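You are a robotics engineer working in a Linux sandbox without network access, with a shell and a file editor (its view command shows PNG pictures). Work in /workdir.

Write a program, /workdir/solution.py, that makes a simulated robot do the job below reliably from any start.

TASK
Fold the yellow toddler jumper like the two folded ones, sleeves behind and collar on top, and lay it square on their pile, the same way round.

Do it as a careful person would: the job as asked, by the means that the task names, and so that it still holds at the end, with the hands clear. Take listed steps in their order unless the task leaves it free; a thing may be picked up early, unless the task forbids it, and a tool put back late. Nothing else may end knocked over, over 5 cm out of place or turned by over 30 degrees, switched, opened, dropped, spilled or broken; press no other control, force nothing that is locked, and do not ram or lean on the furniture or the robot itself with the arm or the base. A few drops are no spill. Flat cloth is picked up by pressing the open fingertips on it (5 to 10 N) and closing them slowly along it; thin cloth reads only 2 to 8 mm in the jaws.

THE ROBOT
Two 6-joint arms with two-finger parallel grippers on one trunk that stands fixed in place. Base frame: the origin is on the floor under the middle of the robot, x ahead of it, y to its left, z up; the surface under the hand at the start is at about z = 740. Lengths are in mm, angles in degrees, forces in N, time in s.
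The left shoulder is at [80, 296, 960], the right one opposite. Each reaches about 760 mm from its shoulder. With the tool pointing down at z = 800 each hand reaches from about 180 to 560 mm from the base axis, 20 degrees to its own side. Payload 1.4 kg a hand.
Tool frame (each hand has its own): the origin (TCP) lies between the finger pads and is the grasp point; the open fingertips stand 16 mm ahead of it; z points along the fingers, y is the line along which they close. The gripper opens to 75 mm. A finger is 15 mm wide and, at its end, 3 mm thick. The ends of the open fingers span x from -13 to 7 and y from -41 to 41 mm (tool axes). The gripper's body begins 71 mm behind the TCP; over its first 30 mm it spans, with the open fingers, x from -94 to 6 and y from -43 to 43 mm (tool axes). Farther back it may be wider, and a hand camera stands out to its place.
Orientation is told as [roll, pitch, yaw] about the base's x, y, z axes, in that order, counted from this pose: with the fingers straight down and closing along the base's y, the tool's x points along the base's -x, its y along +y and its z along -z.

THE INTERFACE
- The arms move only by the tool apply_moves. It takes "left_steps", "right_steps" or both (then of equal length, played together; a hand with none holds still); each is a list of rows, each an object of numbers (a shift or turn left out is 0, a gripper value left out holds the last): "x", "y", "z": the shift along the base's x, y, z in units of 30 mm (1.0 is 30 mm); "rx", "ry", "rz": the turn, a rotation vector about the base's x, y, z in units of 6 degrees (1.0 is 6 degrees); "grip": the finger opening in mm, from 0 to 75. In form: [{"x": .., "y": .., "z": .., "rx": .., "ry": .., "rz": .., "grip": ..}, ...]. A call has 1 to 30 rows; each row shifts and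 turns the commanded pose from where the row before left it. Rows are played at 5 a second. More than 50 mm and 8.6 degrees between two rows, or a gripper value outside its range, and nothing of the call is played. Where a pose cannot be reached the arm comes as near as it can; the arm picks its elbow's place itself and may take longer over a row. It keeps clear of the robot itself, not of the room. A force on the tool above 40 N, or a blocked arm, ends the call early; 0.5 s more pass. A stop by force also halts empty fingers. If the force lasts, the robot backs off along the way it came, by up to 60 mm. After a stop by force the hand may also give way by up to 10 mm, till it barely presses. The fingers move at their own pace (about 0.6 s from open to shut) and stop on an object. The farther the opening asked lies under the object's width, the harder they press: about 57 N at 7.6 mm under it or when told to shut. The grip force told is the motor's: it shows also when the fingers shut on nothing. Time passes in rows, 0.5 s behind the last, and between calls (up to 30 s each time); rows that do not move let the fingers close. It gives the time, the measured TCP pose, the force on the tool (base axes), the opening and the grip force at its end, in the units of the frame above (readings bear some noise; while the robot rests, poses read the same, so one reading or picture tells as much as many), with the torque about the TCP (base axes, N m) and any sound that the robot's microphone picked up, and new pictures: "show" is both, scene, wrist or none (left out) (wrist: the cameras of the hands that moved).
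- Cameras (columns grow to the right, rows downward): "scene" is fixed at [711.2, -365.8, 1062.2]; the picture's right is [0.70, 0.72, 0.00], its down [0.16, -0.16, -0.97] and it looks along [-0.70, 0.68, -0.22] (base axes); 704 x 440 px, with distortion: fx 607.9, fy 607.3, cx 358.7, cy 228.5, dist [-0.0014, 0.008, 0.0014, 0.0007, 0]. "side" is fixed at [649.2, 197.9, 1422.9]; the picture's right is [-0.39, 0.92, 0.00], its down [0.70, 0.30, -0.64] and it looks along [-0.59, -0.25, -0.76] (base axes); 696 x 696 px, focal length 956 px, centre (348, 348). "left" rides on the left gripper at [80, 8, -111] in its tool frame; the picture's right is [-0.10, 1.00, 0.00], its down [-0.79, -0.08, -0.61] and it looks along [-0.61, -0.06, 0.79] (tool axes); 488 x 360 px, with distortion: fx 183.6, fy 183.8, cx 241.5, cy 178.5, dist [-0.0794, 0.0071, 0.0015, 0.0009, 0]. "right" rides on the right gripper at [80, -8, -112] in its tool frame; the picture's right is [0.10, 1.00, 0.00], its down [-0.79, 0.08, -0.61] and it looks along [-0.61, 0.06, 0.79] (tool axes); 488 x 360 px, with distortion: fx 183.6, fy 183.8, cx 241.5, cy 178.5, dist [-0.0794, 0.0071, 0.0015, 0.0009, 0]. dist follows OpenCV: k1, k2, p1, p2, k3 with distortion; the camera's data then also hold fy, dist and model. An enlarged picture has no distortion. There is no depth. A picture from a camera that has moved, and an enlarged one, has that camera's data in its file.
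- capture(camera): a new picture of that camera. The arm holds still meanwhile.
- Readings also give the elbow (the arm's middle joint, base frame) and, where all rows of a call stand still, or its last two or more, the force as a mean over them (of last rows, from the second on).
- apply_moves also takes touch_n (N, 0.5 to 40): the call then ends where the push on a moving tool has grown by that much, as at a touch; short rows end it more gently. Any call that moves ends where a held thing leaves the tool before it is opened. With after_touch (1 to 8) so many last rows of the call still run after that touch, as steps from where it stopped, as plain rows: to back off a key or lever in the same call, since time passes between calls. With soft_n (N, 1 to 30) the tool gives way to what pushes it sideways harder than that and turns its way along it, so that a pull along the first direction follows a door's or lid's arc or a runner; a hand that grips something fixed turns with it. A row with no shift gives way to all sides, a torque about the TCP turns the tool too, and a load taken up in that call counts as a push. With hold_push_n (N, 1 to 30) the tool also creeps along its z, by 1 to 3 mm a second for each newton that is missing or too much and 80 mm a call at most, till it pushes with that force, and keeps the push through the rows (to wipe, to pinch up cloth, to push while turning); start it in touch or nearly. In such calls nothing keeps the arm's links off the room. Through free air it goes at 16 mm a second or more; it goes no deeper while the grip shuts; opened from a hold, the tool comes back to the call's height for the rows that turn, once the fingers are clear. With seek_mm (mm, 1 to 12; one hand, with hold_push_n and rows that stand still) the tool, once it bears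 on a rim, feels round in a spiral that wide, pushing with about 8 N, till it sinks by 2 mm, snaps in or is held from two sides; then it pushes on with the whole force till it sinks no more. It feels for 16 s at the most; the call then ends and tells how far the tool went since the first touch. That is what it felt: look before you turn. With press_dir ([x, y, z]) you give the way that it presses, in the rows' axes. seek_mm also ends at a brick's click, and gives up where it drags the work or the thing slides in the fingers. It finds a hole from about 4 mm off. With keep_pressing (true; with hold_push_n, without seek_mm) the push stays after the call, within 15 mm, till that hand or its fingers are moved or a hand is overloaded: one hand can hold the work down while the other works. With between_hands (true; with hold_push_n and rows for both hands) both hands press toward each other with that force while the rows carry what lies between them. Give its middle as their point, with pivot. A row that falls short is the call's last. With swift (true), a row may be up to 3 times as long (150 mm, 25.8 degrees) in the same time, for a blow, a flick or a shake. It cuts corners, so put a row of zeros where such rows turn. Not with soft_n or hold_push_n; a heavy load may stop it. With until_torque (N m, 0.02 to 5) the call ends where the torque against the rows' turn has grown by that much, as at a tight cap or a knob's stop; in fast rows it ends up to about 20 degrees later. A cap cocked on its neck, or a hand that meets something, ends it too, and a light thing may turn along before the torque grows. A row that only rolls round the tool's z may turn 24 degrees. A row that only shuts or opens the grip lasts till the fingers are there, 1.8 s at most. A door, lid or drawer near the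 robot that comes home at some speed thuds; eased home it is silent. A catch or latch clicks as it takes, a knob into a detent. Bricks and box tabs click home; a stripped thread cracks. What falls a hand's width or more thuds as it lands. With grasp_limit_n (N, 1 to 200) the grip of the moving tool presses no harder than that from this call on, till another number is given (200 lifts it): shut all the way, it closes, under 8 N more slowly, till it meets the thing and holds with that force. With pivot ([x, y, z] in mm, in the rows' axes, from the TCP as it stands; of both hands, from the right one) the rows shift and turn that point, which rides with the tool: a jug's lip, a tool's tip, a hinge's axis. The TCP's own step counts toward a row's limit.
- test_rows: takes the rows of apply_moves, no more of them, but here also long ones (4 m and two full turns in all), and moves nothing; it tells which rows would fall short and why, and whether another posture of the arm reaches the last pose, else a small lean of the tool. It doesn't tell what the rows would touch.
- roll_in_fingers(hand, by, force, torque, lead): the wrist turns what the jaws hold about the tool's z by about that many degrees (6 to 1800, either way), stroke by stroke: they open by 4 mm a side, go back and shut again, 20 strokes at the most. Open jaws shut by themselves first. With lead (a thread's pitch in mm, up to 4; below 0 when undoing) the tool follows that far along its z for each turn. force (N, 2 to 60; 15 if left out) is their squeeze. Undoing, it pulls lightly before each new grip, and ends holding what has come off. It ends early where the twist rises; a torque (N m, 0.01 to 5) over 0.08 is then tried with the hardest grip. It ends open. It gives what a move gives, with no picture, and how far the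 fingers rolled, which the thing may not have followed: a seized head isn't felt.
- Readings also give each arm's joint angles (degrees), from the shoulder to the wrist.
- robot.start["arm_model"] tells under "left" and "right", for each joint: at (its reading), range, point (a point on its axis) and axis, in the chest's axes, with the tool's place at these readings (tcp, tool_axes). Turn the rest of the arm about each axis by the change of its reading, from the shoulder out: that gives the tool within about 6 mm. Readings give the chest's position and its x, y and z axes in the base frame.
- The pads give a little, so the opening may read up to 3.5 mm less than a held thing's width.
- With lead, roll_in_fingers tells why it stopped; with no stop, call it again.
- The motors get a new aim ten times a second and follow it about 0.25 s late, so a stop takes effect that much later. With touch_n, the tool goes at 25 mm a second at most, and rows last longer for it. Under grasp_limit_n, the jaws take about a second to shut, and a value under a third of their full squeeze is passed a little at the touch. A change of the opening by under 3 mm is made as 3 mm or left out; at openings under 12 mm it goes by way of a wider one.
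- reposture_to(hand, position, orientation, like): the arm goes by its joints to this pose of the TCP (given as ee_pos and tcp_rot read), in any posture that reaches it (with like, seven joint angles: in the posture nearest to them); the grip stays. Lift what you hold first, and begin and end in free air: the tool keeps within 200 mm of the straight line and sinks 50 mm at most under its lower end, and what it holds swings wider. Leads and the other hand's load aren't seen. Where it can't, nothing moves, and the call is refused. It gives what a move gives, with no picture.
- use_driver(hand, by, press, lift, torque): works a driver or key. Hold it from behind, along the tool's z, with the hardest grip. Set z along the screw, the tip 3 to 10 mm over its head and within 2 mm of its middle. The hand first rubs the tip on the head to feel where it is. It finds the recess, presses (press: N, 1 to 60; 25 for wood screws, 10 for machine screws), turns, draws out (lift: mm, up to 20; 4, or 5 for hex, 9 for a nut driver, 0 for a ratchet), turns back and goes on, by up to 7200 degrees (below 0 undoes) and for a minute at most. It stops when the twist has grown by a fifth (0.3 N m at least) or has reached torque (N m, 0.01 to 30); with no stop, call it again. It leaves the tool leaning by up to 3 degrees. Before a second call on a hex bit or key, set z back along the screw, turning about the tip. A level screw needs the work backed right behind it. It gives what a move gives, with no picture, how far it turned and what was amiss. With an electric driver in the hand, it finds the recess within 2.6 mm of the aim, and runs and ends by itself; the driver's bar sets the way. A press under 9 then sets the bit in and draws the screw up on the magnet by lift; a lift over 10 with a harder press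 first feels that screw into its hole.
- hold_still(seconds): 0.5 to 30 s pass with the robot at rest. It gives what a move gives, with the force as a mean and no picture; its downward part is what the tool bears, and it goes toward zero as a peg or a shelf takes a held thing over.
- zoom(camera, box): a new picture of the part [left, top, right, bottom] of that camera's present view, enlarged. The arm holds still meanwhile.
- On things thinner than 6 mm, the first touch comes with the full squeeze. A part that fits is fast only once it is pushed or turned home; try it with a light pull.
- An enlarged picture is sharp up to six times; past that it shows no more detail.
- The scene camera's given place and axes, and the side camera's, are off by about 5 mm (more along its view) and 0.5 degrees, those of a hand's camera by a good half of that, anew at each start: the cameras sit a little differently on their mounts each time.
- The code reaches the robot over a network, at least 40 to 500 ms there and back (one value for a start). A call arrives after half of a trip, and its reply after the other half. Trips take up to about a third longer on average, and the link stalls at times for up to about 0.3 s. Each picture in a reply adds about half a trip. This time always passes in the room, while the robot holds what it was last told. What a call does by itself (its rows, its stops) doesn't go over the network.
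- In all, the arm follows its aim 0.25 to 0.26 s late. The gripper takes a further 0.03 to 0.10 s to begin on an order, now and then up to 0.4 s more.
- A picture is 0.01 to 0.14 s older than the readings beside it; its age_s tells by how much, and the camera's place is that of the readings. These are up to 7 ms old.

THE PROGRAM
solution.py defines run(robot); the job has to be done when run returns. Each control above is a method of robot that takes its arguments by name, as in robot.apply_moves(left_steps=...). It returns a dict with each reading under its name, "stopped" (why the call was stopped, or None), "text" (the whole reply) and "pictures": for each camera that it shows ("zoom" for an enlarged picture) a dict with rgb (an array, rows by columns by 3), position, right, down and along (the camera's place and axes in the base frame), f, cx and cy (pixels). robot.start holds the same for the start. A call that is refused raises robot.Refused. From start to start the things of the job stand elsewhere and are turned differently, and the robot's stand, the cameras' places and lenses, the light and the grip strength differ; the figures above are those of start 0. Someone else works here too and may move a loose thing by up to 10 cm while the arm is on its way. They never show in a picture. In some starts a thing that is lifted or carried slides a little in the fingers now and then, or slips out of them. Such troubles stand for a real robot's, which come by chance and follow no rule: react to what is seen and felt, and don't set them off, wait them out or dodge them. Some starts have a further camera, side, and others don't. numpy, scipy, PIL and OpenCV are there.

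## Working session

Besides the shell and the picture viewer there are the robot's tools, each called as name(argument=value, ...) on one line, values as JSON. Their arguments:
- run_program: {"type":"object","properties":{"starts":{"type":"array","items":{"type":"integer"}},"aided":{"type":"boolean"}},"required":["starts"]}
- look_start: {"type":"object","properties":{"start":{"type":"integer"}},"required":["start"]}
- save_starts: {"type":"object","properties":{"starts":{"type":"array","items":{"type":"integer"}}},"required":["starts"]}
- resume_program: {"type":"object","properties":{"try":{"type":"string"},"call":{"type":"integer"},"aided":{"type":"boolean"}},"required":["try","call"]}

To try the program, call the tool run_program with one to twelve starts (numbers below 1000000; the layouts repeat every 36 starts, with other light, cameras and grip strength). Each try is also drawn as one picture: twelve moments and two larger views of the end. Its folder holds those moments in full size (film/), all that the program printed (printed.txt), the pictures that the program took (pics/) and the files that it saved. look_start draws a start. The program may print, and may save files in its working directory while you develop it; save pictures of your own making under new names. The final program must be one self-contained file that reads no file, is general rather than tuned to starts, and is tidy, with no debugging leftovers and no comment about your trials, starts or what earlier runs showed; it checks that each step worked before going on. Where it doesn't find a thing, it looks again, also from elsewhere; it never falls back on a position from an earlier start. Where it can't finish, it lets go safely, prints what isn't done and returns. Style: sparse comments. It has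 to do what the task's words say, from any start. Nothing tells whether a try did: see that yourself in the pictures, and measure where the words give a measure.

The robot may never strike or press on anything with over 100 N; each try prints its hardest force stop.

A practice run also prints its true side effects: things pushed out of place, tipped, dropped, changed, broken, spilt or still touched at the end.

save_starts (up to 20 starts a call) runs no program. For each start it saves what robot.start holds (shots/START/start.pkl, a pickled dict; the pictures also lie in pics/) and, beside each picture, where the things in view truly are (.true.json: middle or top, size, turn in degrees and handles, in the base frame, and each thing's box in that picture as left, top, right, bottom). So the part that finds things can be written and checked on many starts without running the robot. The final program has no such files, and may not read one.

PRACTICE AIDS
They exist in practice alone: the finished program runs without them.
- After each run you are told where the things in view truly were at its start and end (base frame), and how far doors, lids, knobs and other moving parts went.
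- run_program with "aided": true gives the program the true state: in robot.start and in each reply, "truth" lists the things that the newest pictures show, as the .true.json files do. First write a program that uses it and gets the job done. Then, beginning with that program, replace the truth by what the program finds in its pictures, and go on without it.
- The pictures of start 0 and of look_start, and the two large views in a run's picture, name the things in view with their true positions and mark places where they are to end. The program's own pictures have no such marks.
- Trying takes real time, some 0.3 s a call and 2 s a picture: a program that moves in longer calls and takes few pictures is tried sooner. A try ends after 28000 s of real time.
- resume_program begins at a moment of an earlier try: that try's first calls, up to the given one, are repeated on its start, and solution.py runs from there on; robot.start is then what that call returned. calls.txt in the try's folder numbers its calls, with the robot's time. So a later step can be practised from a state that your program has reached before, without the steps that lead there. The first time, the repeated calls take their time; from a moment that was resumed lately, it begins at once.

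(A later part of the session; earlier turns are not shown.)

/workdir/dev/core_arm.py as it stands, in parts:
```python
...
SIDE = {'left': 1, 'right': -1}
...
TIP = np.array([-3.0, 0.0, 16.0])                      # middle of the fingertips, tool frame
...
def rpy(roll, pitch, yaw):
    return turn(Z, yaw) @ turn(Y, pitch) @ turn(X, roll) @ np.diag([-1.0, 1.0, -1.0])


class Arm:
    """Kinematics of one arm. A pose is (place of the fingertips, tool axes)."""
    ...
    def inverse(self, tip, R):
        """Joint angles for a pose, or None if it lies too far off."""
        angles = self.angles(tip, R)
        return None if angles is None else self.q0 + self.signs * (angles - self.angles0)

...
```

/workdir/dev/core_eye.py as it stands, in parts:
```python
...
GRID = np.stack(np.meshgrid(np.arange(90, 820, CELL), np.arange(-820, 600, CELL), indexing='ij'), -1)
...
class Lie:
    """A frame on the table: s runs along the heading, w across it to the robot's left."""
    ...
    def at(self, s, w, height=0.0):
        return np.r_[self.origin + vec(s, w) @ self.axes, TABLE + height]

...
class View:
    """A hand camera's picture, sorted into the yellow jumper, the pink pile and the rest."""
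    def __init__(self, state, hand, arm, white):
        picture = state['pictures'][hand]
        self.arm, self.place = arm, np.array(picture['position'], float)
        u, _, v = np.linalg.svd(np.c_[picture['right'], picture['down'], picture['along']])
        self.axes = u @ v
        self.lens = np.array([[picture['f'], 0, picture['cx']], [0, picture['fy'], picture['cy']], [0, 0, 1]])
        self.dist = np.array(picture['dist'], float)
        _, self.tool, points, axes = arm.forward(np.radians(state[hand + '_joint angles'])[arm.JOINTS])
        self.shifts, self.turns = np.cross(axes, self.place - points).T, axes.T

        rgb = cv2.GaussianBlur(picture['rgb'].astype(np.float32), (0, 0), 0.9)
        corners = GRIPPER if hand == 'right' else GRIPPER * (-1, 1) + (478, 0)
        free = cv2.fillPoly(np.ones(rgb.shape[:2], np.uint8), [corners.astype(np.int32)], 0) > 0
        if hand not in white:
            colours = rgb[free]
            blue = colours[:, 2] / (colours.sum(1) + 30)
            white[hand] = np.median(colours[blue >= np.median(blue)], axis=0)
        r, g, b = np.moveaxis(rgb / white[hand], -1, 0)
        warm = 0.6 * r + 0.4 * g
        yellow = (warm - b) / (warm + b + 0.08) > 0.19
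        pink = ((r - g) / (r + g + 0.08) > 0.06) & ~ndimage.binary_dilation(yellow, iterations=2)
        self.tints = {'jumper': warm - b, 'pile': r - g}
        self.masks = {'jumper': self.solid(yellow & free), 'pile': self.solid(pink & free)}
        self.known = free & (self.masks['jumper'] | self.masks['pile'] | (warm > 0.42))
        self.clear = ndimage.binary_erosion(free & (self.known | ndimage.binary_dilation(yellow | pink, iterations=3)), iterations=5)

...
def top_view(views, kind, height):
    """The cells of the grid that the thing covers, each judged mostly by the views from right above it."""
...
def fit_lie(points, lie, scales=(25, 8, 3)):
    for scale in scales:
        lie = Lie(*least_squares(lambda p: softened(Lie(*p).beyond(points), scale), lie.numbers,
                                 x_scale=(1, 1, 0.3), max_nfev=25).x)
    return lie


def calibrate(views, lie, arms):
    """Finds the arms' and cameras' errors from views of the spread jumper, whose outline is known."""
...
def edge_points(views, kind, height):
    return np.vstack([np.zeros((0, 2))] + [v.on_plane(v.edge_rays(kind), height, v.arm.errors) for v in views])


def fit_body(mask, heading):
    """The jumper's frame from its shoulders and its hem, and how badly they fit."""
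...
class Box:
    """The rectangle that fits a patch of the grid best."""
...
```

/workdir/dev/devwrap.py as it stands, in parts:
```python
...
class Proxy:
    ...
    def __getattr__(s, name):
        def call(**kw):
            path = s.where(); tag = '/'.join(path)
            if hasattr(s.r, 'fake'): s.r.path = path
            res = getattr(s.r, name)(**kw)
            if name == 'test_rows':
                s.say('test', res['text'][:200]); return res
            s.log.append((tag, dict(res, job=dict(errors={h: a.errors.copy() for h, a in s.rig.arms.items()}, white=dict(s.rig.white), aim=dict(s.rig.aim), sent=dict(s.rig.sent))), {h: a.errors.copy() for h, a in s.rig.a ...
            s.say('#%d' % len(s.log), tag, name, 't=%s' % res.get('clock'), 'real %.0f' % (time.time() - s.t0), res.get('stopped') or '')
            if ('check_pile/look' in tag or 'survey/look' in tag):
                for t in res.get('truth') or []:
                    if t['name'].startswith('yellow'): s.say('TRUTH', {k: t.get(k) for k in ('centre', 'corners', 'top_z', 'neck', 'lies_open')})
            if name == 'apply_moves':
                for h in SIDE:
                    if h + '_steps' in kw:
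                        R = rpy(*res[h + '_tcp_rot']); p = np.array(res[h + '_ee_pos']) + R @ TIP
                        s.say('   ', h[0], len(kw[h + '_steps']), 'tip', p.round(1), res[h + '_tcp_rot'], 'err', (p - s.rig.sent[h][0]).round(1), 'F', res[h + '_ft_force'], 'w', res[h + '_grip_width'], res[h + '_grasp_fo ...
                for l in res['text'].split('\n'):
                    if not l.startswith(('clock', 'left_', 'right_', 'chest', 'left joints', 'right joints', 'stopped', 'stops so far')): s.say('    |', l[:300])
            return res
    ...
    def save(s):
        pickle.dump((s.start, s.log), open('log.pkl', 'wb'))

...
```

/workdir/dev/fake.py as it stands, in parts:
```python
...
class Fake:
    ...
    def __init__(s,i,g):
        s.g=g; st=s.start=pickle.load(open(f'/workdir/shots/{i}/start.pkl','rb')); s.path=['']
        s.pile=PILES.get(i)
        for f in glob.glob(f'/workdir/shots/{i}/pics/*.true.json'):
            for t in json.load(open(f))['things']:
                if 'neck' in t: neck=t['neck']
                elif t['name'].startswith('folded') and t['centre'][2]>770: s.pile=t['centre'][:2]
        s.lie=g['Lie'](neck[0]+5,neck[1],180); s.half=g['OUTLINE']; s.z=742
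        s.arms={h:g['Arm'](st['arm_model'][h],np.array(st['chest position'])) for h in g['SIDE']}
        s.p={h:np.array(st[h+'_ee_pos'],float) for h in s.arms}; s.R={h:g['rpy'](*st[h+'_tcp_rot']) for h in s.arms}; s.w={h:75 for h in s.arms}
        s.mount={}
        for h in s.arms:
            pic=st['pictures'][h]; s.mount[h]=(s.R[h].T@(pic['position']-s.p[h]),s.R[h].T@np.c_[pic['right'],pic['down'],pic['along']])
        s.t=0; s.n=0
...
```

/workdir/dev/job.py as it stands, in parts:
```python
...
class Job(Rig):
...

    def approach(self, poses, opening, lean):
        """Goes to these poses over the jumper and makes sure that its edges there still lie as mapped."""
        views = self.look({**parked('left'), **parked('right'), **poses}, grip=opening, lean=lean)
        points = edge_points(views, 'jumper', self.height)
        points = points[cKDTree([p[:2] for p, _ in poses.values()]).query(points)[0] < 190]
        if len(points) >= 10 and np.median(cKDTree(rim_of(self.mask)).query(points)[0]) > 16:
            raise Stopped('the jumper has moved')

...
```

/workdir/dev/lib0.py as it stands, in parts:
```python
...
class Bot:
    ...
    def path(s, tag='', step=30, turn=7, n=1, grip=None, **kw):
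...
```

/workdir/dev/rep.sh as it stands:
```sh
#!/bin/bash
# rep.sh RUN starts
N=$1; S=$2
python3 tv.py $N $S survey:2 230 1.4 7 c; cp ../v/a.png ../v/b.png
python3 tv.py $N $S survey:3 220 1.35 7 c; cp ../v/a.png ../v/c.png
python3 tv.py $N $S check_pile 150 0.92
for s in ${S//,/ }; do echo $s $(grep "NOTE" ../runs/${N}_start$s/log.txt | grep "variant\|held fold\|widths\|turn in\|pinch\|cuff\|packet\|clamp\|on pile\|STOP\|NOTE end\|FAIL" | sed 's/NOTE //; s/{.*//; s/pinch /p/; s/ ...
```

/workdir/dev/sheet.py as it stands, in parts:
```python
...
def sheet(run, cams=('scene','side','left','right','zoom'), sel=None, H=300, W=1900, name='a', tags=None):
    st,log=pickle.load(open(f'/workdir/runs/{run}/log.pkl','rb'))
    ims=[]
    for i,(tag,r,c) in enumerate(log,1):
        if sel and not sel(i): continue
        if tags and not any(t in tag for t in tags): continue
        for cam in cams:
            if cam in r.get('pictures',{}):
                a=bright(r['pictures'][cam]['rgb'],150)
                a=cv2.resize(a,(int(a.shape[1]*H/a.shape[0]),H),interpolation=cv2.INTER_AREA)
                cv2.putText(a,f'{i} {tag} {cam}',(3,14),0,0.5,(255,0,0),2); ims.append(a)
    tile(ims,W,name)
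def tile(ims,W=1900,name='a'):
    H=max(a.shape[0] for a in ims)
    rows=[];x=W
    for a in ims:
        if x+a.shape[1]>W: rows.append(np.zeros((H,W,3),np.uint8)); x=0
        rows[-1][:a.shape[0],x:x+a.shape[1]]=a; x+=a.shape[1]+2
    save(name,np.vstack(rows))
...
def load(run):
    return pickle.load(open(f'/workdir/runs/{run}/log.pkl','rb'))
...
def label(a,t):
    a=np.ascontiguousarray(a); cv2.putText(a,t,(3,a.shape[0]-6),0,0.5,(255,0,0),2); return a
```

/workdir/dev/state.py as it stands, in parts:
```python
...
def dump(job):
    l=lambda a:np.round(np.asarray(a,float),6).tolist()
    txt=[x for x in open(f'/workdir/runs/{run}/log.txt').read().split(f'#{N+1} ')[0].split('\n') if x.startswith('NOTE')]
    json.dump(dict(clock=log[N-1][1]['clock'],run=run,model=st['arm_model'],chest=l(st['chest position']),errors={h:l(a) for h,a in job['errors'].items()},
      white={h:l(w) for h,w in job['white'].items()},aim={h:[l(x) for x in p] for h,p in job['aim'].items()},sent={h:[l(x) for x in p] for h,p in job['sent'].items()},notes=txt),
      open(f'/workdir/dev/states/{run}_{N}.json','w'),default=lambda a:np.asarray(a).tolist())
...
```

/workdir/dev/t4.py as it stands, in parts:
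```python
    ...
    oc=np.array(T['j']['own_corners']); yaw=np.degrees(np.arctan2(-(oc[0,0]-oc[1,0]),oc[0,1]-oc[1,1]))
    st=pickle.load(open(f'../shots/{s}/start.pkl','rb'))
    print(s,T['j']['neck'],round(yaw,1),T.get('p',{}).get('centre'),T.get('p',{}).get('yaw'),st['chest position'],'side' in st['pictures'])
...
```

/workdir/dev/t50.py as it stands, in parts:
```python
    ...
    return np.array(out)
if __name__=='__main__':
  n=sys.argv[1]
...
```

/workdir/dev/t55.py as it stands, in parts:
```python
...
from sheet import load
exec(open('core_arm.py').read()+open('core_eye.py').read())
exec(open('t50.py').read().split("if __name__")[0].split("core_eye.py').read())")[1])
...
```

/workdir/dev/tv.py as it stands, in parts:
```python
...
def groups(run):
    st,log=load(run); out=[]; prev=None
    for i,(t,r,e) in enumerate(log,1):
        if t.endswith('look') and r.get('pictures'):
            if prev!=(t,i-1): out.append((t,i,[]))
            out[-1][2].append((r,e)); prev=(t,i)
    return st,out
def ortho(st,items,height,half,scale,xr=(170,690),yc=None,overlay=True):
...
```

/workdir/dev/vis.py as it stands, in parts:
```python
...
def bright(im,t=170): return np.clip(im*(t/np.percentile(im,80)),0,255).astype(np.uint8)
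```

```bash
cd /workdir/dev; cat > relog.py <<'E'
# relog.py RUN starts: rebuilds a log.pkl (pictures, joint angles, calibration) for tries of the final build
import sys,glob,json,pickle,os
from PIL import Image
from multiprocessing import Pool
exec(open('core_arm.py').read()+open('core_eye.py').read())
def one(s):
    run=f'../runs/{sys.argv[1]}_start{s}'; st=pickle.load(open(f'../shots/{s}/start.pkl','rb'))
    arms={h:Arm(st['arm_model'][h],np.array(st['chest position'])) for h in SIDE}; mount={}
    for h in SIDE:
        pic=st['pictures'][h]; R=rpy(*st[h+'_tcp_rot']); mount[h]=(R.T@(np.array(pic['position'])-st[h+'_ee_pos']),R.T@np.c_[pic['right'],pic['down'],pic['along']])
    res={}
    for f in sorted(glob.glob(run+'/pics/*.png')):
        k,h=os.path.basename(f)[:-4].split('_'); k=int(k)
        if not k or h not in SIDE: continue
        c=json.load(open(f[:-3]+'json')); c['rgb']=np.array(Image.open(f).convert('RGB'))
        u,_,v=np.linalg.svd(np.c_[c['right'],c['down'],c['along']]@mount[h][1].T); R=u@v; tip=np.array(c['position'])-R@mount[h][0]+R@TIP
        q=arms[h].inverse(tip,R)
        if q is None: continue
        r=res.setdefault(k,{'pictures':{},'k':k}); r['pictures'][h]=c; r[h+'_joint angles']=np.insert(np.degrees(q),2,0); r[h+'_tip']=tip
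    res=list(res.values()); white={}
    views=[View(r,h,arms[h],white) for r in res[:9] for h in r['pictures']]
    middle=GRID[top_view(views,'jumper',2)].mean(0)
    lie,miss=calibrate(views,fit_lie(edge_points(views,'jumper',4),Lie(*middle+(185,0),180)),list(arms.values()))
    e={h:a.errors.copy() for h,a in arms.items()}; log=[]; n=0
    stations=np.array([(330,125,945),(455,200,930),(505,115,890)])
    for i,r in enumerate(res):
        near='left_tip' in r and np.linalg.norm(stations-r['left_tip'],axis=1).min()<30
        tag='check_pile/look' if i>=len(res)-2 else 'survey/look' if near else 'held/look' if len(r['pictures'])==1 and r[list(r['pictures'])[0]+'_tip'][2]<800 else 'other/look'
        n=n+1 if tag=='survey/look' else 0
        log.append((tag,r,e))
        if n==3: log.append(('gap',{},e)); n=0
    pickle.dump((st,log),open(run+'/log.pkl','wb')); return s,lie.numbers.round(1),round(miss,1),len(res)
if __name__=='__main__':
    for x in Pool(4).map(one,sys.argv[2].split(',')): print(*x)
E
S=504,505,506,507,508,509,510,511,512,513,514,515; OMP_NUM_THREADS=1 python3 relog.py 037 $S; ./rep.sh 037 $S 2>/dev/null >/dev/null; nproc
```

```text
504 [546.9  96.5 179.7] 0.8 42
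505 [633.    3.  176.6] 0.9 38
506 [617.3  73.5 182.5] 0.8 34
507 [651.3 -49.9 179.4] 0.8 39
508 [626.7  -2.9 178.7] 0.8 34
509 [565.9  57.1 176.7] 0.8 34
510 [ 645.7 -101.3  179.8] 0.9 34
511 [602.1  49.9 180.4] 0.9 34
512 [6.007e+02 4.000e-01 1.800e+02] 0.7 38
513 [548.4 -98.8 180.3] 0.7 38
514 [649.8 -53.3 179.7] 0.8 39
515 [551.   50.8 179.8] 0.8 39
2
```

View /workdir/v/b.png

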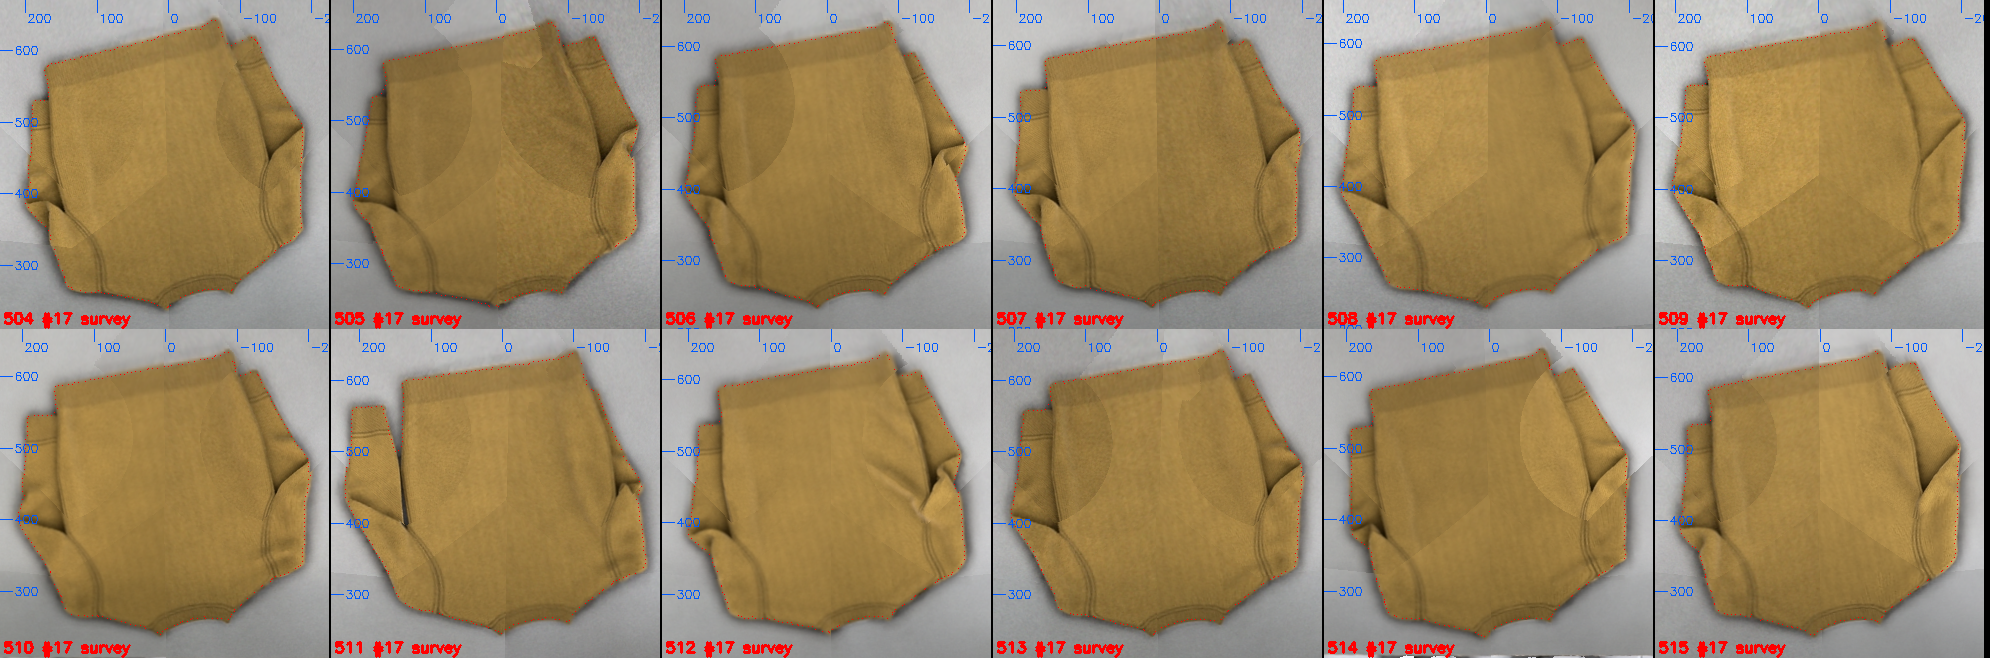

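View /workdir/v/c.png

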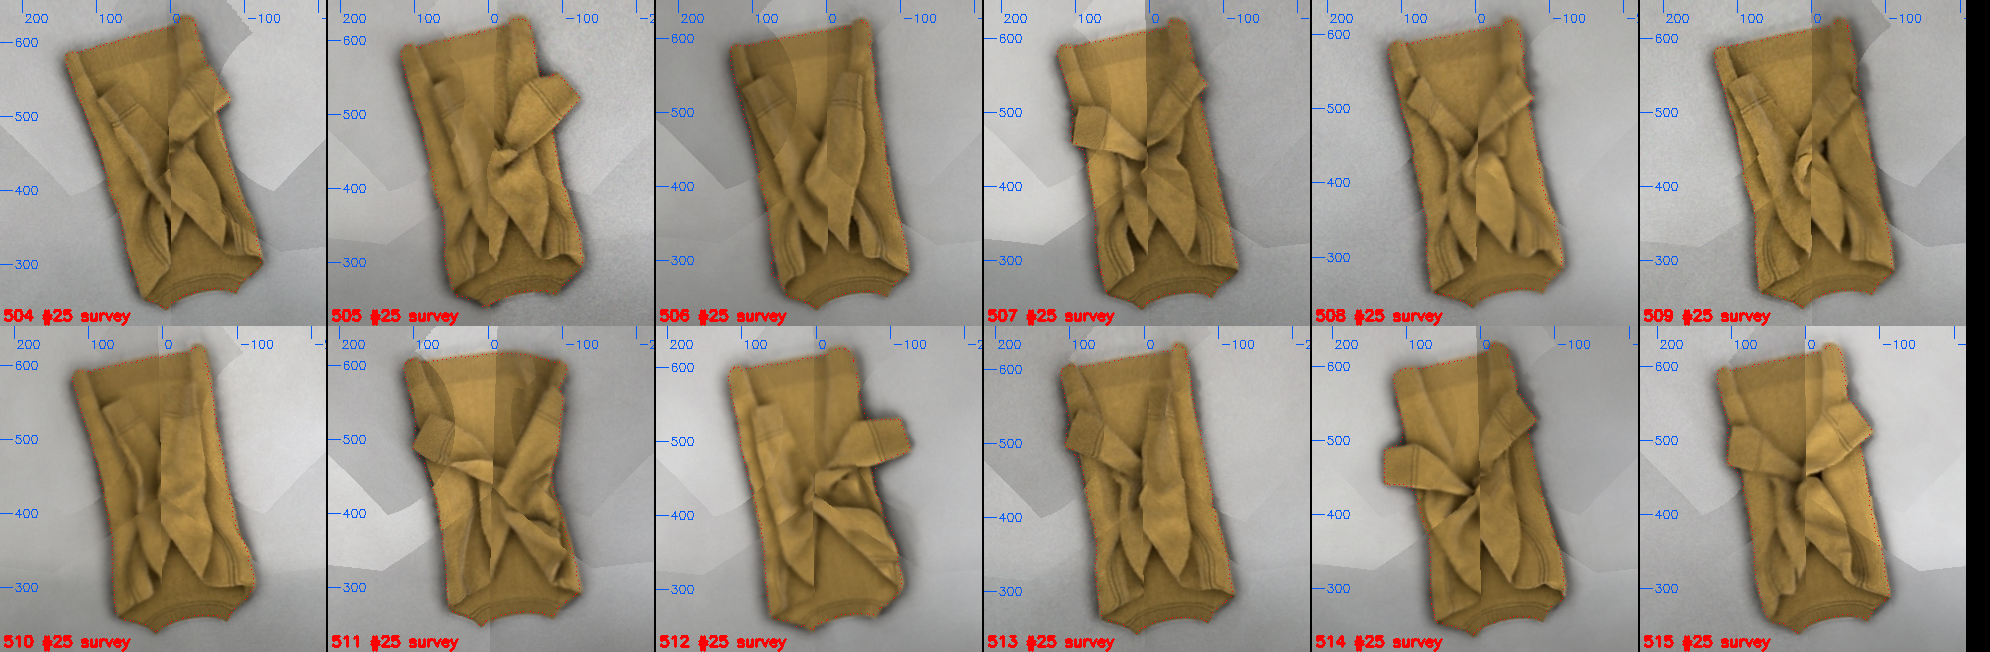

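```bash
cd /workdir/dev; cat > t56.py <<'E'
# masks after flip, of the last strip, of the packet and on the pile for many runs -> masks.pkl
import sys,glob,pickle,os
exec(open('tv.py').read().split("if __name__")[0])
def views_of(st,items):
    arms={h:Arm(st['arm_model'][h],np.array(st['chest position'])) for h in SIDE}; white={}; V=[]
    for r,e in items:
        for h in SIDE:
            if h in r['pictures']: arms[h].errors=e[h]; V.append(View(r,h,arms[h],white))
    return V
def one(run):
    try: st,gs=groups(run)
    except Exception as e: return run,None
    sv=[g for g in gs if 'survey' in g[0]]; out={'surveys':[]}
    for t,i,items in sv[2:]:
        V=views_of(st,items); m=top_view(V,'jumper',8); out['surveys'].append(m if Box(m).size.max()>260 else top_view(V,'jumper',18))
    g=[g for g in gs if 'check_pile' in g[0]]
    if g: out['pile']=top_view(views_of(st,g[-1][2]),'jumper',68)
    return run,out
if __name__=='__main__':
    from multiprocessing import Pool
    D=pickle.load(open('masks.pkl','rb')) if os.path.exists('masks.pkl') else {}
    runs=[os.path.basename(p) for n in sys.argv[1].split(',') for p in sorted(glob.glob(f'../runs/{n}_start*'))]
    D.update(Pool(2).map(one,[r for r in runs if r not in D])); pickle.dump(D,open('masks.pkl','wb'))
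E
OMP_NUM_THREADS=1 timeout 570 python3 t56.py 033,034,035,036,037; cat > t57.py <<'E'
import sys,pickle
exec(open('core_arm.py').read()+open('core_eye.py').read())
D=pickle.load(open('masks.pkl','rb'))
def W(m,lie,ss): 
    own=lie.own(GRID[m]); return [[int((g*own[abs(own[:,0]-s)<7,1]).max(initial=0)) for s in ss] for g in (1,-1)]
for run,d in sorted(D.items()):
    if not d or run[:3] not in sys.argv[1]: continue
    long=[m for m in d['surveys'] if Box(m).size.max()>260]; pk=[m for m in d['surveys'] if Box(m).size.max()<=260]
    lie,_=fit_body(long[0],12); l2,_=fit_body(long[-1],lie.heading)
    b,p=Box(pk[0]),Box(d['pile'])
    f=lambda w:'|'.join(' '.join('%3d'%x for x in r) for r in w)
    print(run[:3],run[9:],'%4.1f'%lie.heading,f(W(long[0],lie,(160,185,260,310))),' strip %4.1f'%l2.heading,f(W(long[-1],lie,(50,110,170,260,340))),'pk %.0f %.0f pile %.0f %.0f'%(b.size[1],b.sticks_out,p.size[1],p.sticks_out))
E
python3 t57.py 033,034,035,036,037
```

```text
033 130 10.6 207 212 186 167|191 198 178 164  strip 10.8  93  83  82  88  97| 88  87  86  88  89 pk 190 9 pile 186 9
033 131 12.2 184 187 161 150|194 200 179 167  strip 11.9  87  78  76  76  78| 92  91  92  95  98 pk 188 9 pile 180 11
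033 132 12.1 188 182 168 153|179 190 182 168  strip 12.1  81  75  73  75  73| 96  95  95  96 100 pk 185 7 pile 186 8
033 133 12.4 199 206 200 181|199 204 180 162  strip 11.8  85  82  80  87 103| 90  84  84  84  86 pk 186 8 pile 181 6
033 134  9.9 192 204 189 179|192 193 168 157  strip 11.8 105  96  83  80  88| 72  77  81  83  86 pk 178 18 pile 178 8
033 136  9.8 196 190 169 133|180 189 178 160  strip 19.5  69  75  87 106 123|111 115 103  84  82 pk 213 10 pile 203 10
033 137 11.3 185 193 181 167|201 205 181 162  strip 10.1  95  86  87  88  83| 93  90  86  86  87 pk 187 9 pile 186 9
033 138 10.3 210 218 213 195|201 202 179 166  strip  9.3  89  81  81  91  96| 90  86  87  88  92 pk 192 10 pile 187 6
033 140 10.6 195 189 167 137|192 194 190 171  strip 11.2  96  92  89  92  99| 92  89  88  86  89 pk 195 10 pile 196 14
033 141 11.1 188 197 174 158|205 208 186 167  strip 11.2  94  85  86  87  93| 86  83  84  84  86 pk 191 10 pile 179 7
033 142 11.2 196 201 180 169|207 209 187 167  strip 11.0  94  90  86  97  93| 89  87  88  88  89 pk 195 9 pile 191 9
033 143 11.3 203 211 191 177|199 203 181 160  strip 11.5  95  85  82  85  92| 83  83  85  85  87 pk 186 8 pile 180 9
034 144 11.7 196 191 175 161|179 180 161 158  strip 15.7  82  80  90  98 105| 87  82  71  74  61 pk 173 10 pile 171 12
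034 145 12.2 210 217 195 172|197 200 185 167  strip 12.7  74  79  77  79  87| 86  88  88  87  92 pk 182 8 pile 184 5
034 146 10.0 203 200 179 168|192 195 182 154  strip 10.6  89  84  82  88  94| 90  89  89  89  90 pk 194 8 pile 193 6
034 147 10.5 192 206 194 182|190 189 170 163  strip 10.3  93  86  87  89  96| 97  94  90  88  93 pk 197 9 pile 197 9
034 148  9.9 206 212 189 176|187 191 184 162  strip 10.2  71  75  75  77  83| 89  89  89  87  89 pk 179 12 pile 175 11
034 149 13.0 201 208 185 163|186 187 172 165  strip 12.6  90  78  76  81  90| 79  79  77  75  75 pk 173 13 pile 167 5
034 150 11.6 192 201 188 170|211 217 207 187  strip 11.1  94  86  86  86  94| 87  85  83  83  87 pk 186 9 pile 183 7
034 151 11.2 211 216 194 180|187 195 174 162  strip 10.9  79  73  74  80  87| 88  83  81  77  78 pk 179 10 pile 175 10
034 153 10.1 198 205 187 178|195 199 174 157  strip 10.1  85  77  78  82  90| 82  82  79  81  84 pk 179 11 pile 177 4
034 154 12.0 205 212 203 188|192 197 170 149  strip 11.6  89  85  87  86  94| 85  77  76  79  78 pk 182 7 pile 178 8
034 172  9.9 200 210 191 178|191 193 188 168  strip  8.8  89  81  75  76  80| 92  91  93  97 101 pk 188 8 pile 177 6
034 176 10.8 193 198 172 158|209 214 206 183  strip 10.4  95  86  85  86  93| 82  82  81  84  87 pk 188 12 pile 182 10
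035 155 10.9 202 210 193 182|203 208 185 162  strip 10.0  96  87  84  87  88| 92  89  88  91  95 pk 198 8 pile 193 8
035 156  8.4 210 206 189 175|171 177 162 147  strip  4.9  94  91  94  95  97| 68  61  52  61  61 pk 171 19 pile 180 6
035 157 11.8 204 211 185 167|183 191 171 159  strip 12.6  88  87  84  91 100| 94  89  91  91  94 pk 197 9 pile 189 9
035 158 11.8 200 195 169 153|183 194 171 153  strip 12.7  97  90  89  97 102| 93  92  90  87  84 pk 198 9 pile 190 7
035 159 11.6 192 197 182 164|205 211 189 171  strip 10.3  93  90  88  90  92| 89  87  87  87  87 pk 196 8 pile 190 9
035 160 11.3 184 178 159 133|203 209 191 172  strip 12.6  86  85  85  91  86| 95  90  88  88  91 pk 194 7 pile 190 7
035 161 10.0 191 199 180 171|201 204 189 168  strip  9.5  90  86  87  85  85| 86  86  87  88  91 pk 187 11 pile 181 6
035 162  9.5 208 219 207 196|193 196 167 150  strip  8.3  92  86  85  91  98| 92  88  84  89 100 pk 193 14 pile 186 7
035 163 11.2 209 217 191 171|186 197 174 161  strip 11.4  98  86  85  87  94| 94  89  86  83  81 pk 191 9 pile 192 8
035 164 11.0 205 211 188 170|193 196 178 161  strip 11.5  97  90  89  94  97| 98  93  90  86  81 pk 194 9 pile 194 8
035 180 13.4 200 203 183 169|200 206 189 174  strip 14.4  93  92  93  98 100| 91  88  86  89  88 pk 200 9 pile 193 11
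035 186 11.3 191 188 171 163|198 203 181 160  strip 11.2  94  83  79  75  69| 94  89  87  89  94 pk 184 9 pile 184 9
036 165 11.0 201 207 184 166|193 190 172 167  strip 10.1 101  91  88  90  97| 89  86  82  82  87 pk 187 10 pile 189 10
036 166 11.4 195 202 187 171|194 201 186 167  strip 12.2  92  81  82  90  99| 92  89  86  87  89 pk 199 8 pile 188 7
036 167 10.8 201 207 184 170|191 194 190 171  strip 10.9  96  90  87  84  87| 86  85  84  92  97 pk 192 10 pile 181 9
036 168 12.0 194 195 173 158|190 199 184 172  strip 12.4  84  86  87  93  98| 94  89  84  84  86 pk 194 9 pile 191 7
036 169 12.1 202 209 190 175|189 193 171 158  strip 12.3  88  85  86  92  98| 88  86  87  86  87 pk 194 11 pile 189 7
036 170 13.3 206 213 195 180|200 204 181 162  strip 11.6 103  88  88 100  93| 90  88  85  88  91 pk 198 10 pile 191 10
036 173 10.8 204 211 187 173|192 195 172 158  strip 10.4  95  90  84  86  90| 95  89  83  85  84 pk 186 9 pile 183 10
036 174  9.4 193 202 184 170|198 201 178 162  strip  8.8  99  91  87  89  92| 90  85  84  87  90 pk 192 10 pile 191 8
036 175 10.3 199 209 189 174|182 193 180 165  strip  9.8  94  86  86  88  93| 95  95  82  85  84 pk 192 8 pile 187 9
036 177 10.7 203 212 198 181|193 188 167 157  strip  9.4  94  87  84  82  81| 99  91  88  89  91 pk 188 11 pile 186 5
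036 178 10.5 201 208 190 175|179 187 173 153  strip  9.4  97  90  87  89  93| 92  86  86  97  98 pk 198 11 pile 192 7
036 179 11.9 201 208 185 172|192 195 170 152  strip 12.2  96  87  84  92 100|100  94  91  90  89 pk 200 6 pile 192 6
037 504 13.8 195 202 176 162|192 199 180 169  strip 14.7  83  81  83  91 100| 93  88  84  81  83 pk 188 8 pile 186 6
037 505 12.6 201 206 175 154|188 199 191 178  strip 12.6  93  80  78  80  85| 97  93  93  93  95 pk 188 7 pile 189 7
037 506 11.0 190 196 172 158|199 200 174 158  strip 10.7  96  88  86  91  96| 89  85  85  90  97 pk 196 7 pile 190 8
037 507 10.7 199 207 187 175|194 200 177 162  strip 10.5  96  89  88  91  98| 91  88  88  82  85 pk 192 12 pile 187 5
037 508 11.3 203 210 187 172|201 207 186 170  strip 10.9  96  90  86  90  94| 84  81  79  89  88 pk 189 8 pile 186 7
037 509 11.1 192 199 174 159|211 216 200 183  strip 11.3  95  86  85  88  95| 91  88  88  90  91 pk 193 11 pile 194 7
037 510 10.4 206 212 191 180|198 201 176 159  strip 10.8  96  87  84  88  98| 96  86  84  85  85 pk 194 10 pile 186 10
037 511  8.4 215 225 224 210|178 176 149 138  strip  3.0  91  88  88 105 106| 87  80  72  98 102 pk 225 10 pile 204 13
037 512 10.8 204 199 175 163|175 185 175 162  strip 11.1  90  84  82  88  87| 93  89  84  84  85 pk 191 8 pile 189 8
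037 513 10.6 200 209 187 173|199 202 177 160  strip  8.7 101  90  84  85  82| 87  86  87  87  89 pk 185 10 pile 182 8
037 514 12.1 191 193 178 168|196 202 183 165  strip 12.2  91  82  83  82  79| 91  89  86  80  80 pk 180 7 pile 185 8
037 515 11.3 197 199 175 163|193 201 193 176  strip 11.8  87  85  83  86  92| 86  85  86  84  86 pk 188 8 pile 186 9
```

```bash
cd /workdir/dev; cat > t58.py <<'E'
import sys,pickle
exec(open('tv.py').read().split("if __name__")[0])
ims=[]
for run in sys.argv[1].split(','):
    run=run.replace('_','_start'); st,gs=groups(run); sv=[g for g in gs if 'survey' in g[0]]
    ims.append(label(ortho(st,sv[2][2],5,230,1.4,None),run+' flip'))
    for t,i,items in [g for g in gs if 'held' in g[0] or ('turn_in' in g[0] and 'approach' not in g[0])][:2]:
        r=items[0][0]; h=list(r['pictures'])[0]; a=bright(r['pictures'][h]['rgb'],150)[::-1,::-1]; ims.append(label(cv2.resize(a[0:360,40:448].copy(),(373,329)),h))
    ims.append(label(ortho(st,sv[3][2],7,230,1.4,None),'strip'))
tile(ims,1420)
E
python3 t58.py 033_136,034_144,035_156,035_160; cat > t59.py <<'E'
import sys,pickle,re
exec(open('core_arm.py').read()+open('core_eye.py').read())
from sheet import load
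D=pickle.load(open('masks.pkl','rb')); T=[]
def W(m,lie,ss): 
    own=lie.own(GRID[m]); return np.array([[(g*own[abs(own[:,0]-s)<7,1]).max(initial=0) for s in ss] for g in (1,-1)])
for run,d in sorted(D.items()):
    lie,_=fit_body(d['surveys'][0],12); w=W(d['surveys'][0],lie,(50,185,260,310))
    st,log=load(run); e=log[-1][2]
    import glob,json
    neck=[t['neck'] for f in glob.glob(f'../runs/{run}/pics/000*.true.json') for t in json.load(open(f))['things'] if 'neck' in t]
    n=int(run[9:])%36
    T.append([w[0,2]-w[1,2],w[0,1]-w[1,1],w[0,1]+w[1,1],lie.heading,*lie.at(49,0)[:2],w[0,0]-w[1,0],n,*np.degrees(e['left'][:6]),*np.degrees(e['right'][:6])])
T=np.array(T); np.save('asym.npy',T)
names='d260 d185 sum185 heading x y d50 layout l0 l1 l2 l3 l4 l5 r0 r1 r2 r3 r4 r5'.split()
C=np.corrcoef(T.T)
for i,n in enumerate(names): print('%8s mean %6.1f sd %5.1f'%(n,T[:,i].mean(),T[:,i].std()),C[i,:4].round(2))
E
python3 t59.py
```

```text
    d260 mean    5.0 sd  18.4 [ 1.    0.86  0.2  -0.33]
    d185 mean    6.2 sd  13.9 [ 0.86  1.    0.1  -0.34]
  sum185 mean  402.9 sd  11.2 [0.2  0.1  1.   0.07]
 heading mean   11.1 sd   1.1 [-0.33 -0.34  0.07  1.  ]
       x mean  303.8 sd   3.7 [ 0.11  0.09 -0.15 -0.25]
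       y mean  -26.7 sd   5.5 [-0.49 -0.49 -0.16 -0.29]
     d50 mean    0.6 sd   8.3 [ 0.2   0.45 -0.22  0.09]
  layout mean   16.8 sd  11.3 [-0.01 -0.05  0.   -0.16]
      l0 mean    0.0 sd   0.5 [-0.16 -0.21  0.12  0.09]
      l1 mean    0.2 sd   0.4 [ 0.14  0.09  0.16 -0.07]
      l2 mean   -0.2 sd   0.4 [-0.13 -0.1  -0.13 -0.08]
      l3 mean    0.9 sd   2.1 [-0.01 -0.06  0.13 -0.22]
      l4 mean    0.1 sd   1.7 [ 0.01 -0.04  0.23 -0.04]
      l5 mean    0.4 sd   1.9 [ 0.18  0.19  0.09 -0.02]
      r0 mean    0.0 sd   0.5 [ 0.23  0.15  0.04 -0.09]
      r1 mean    0.3 sd   0.5 [-0.11 -0.12  0.06  0.13]
      r2 mean   -0.2 sd   0.5 [-0.01 -0.02 -0.18 -0.07]
      r3 mean    0.9 sd   2.5 [-0.3  -0.35 -0.1   0.21]
      r4 mean   -0.1 sd   1.2 [0.21 0.1  0.01 0.  ]
      r5 mean   -0.6 sd   2.1 [-0.03 -0.08  0.02 -0.18]
```

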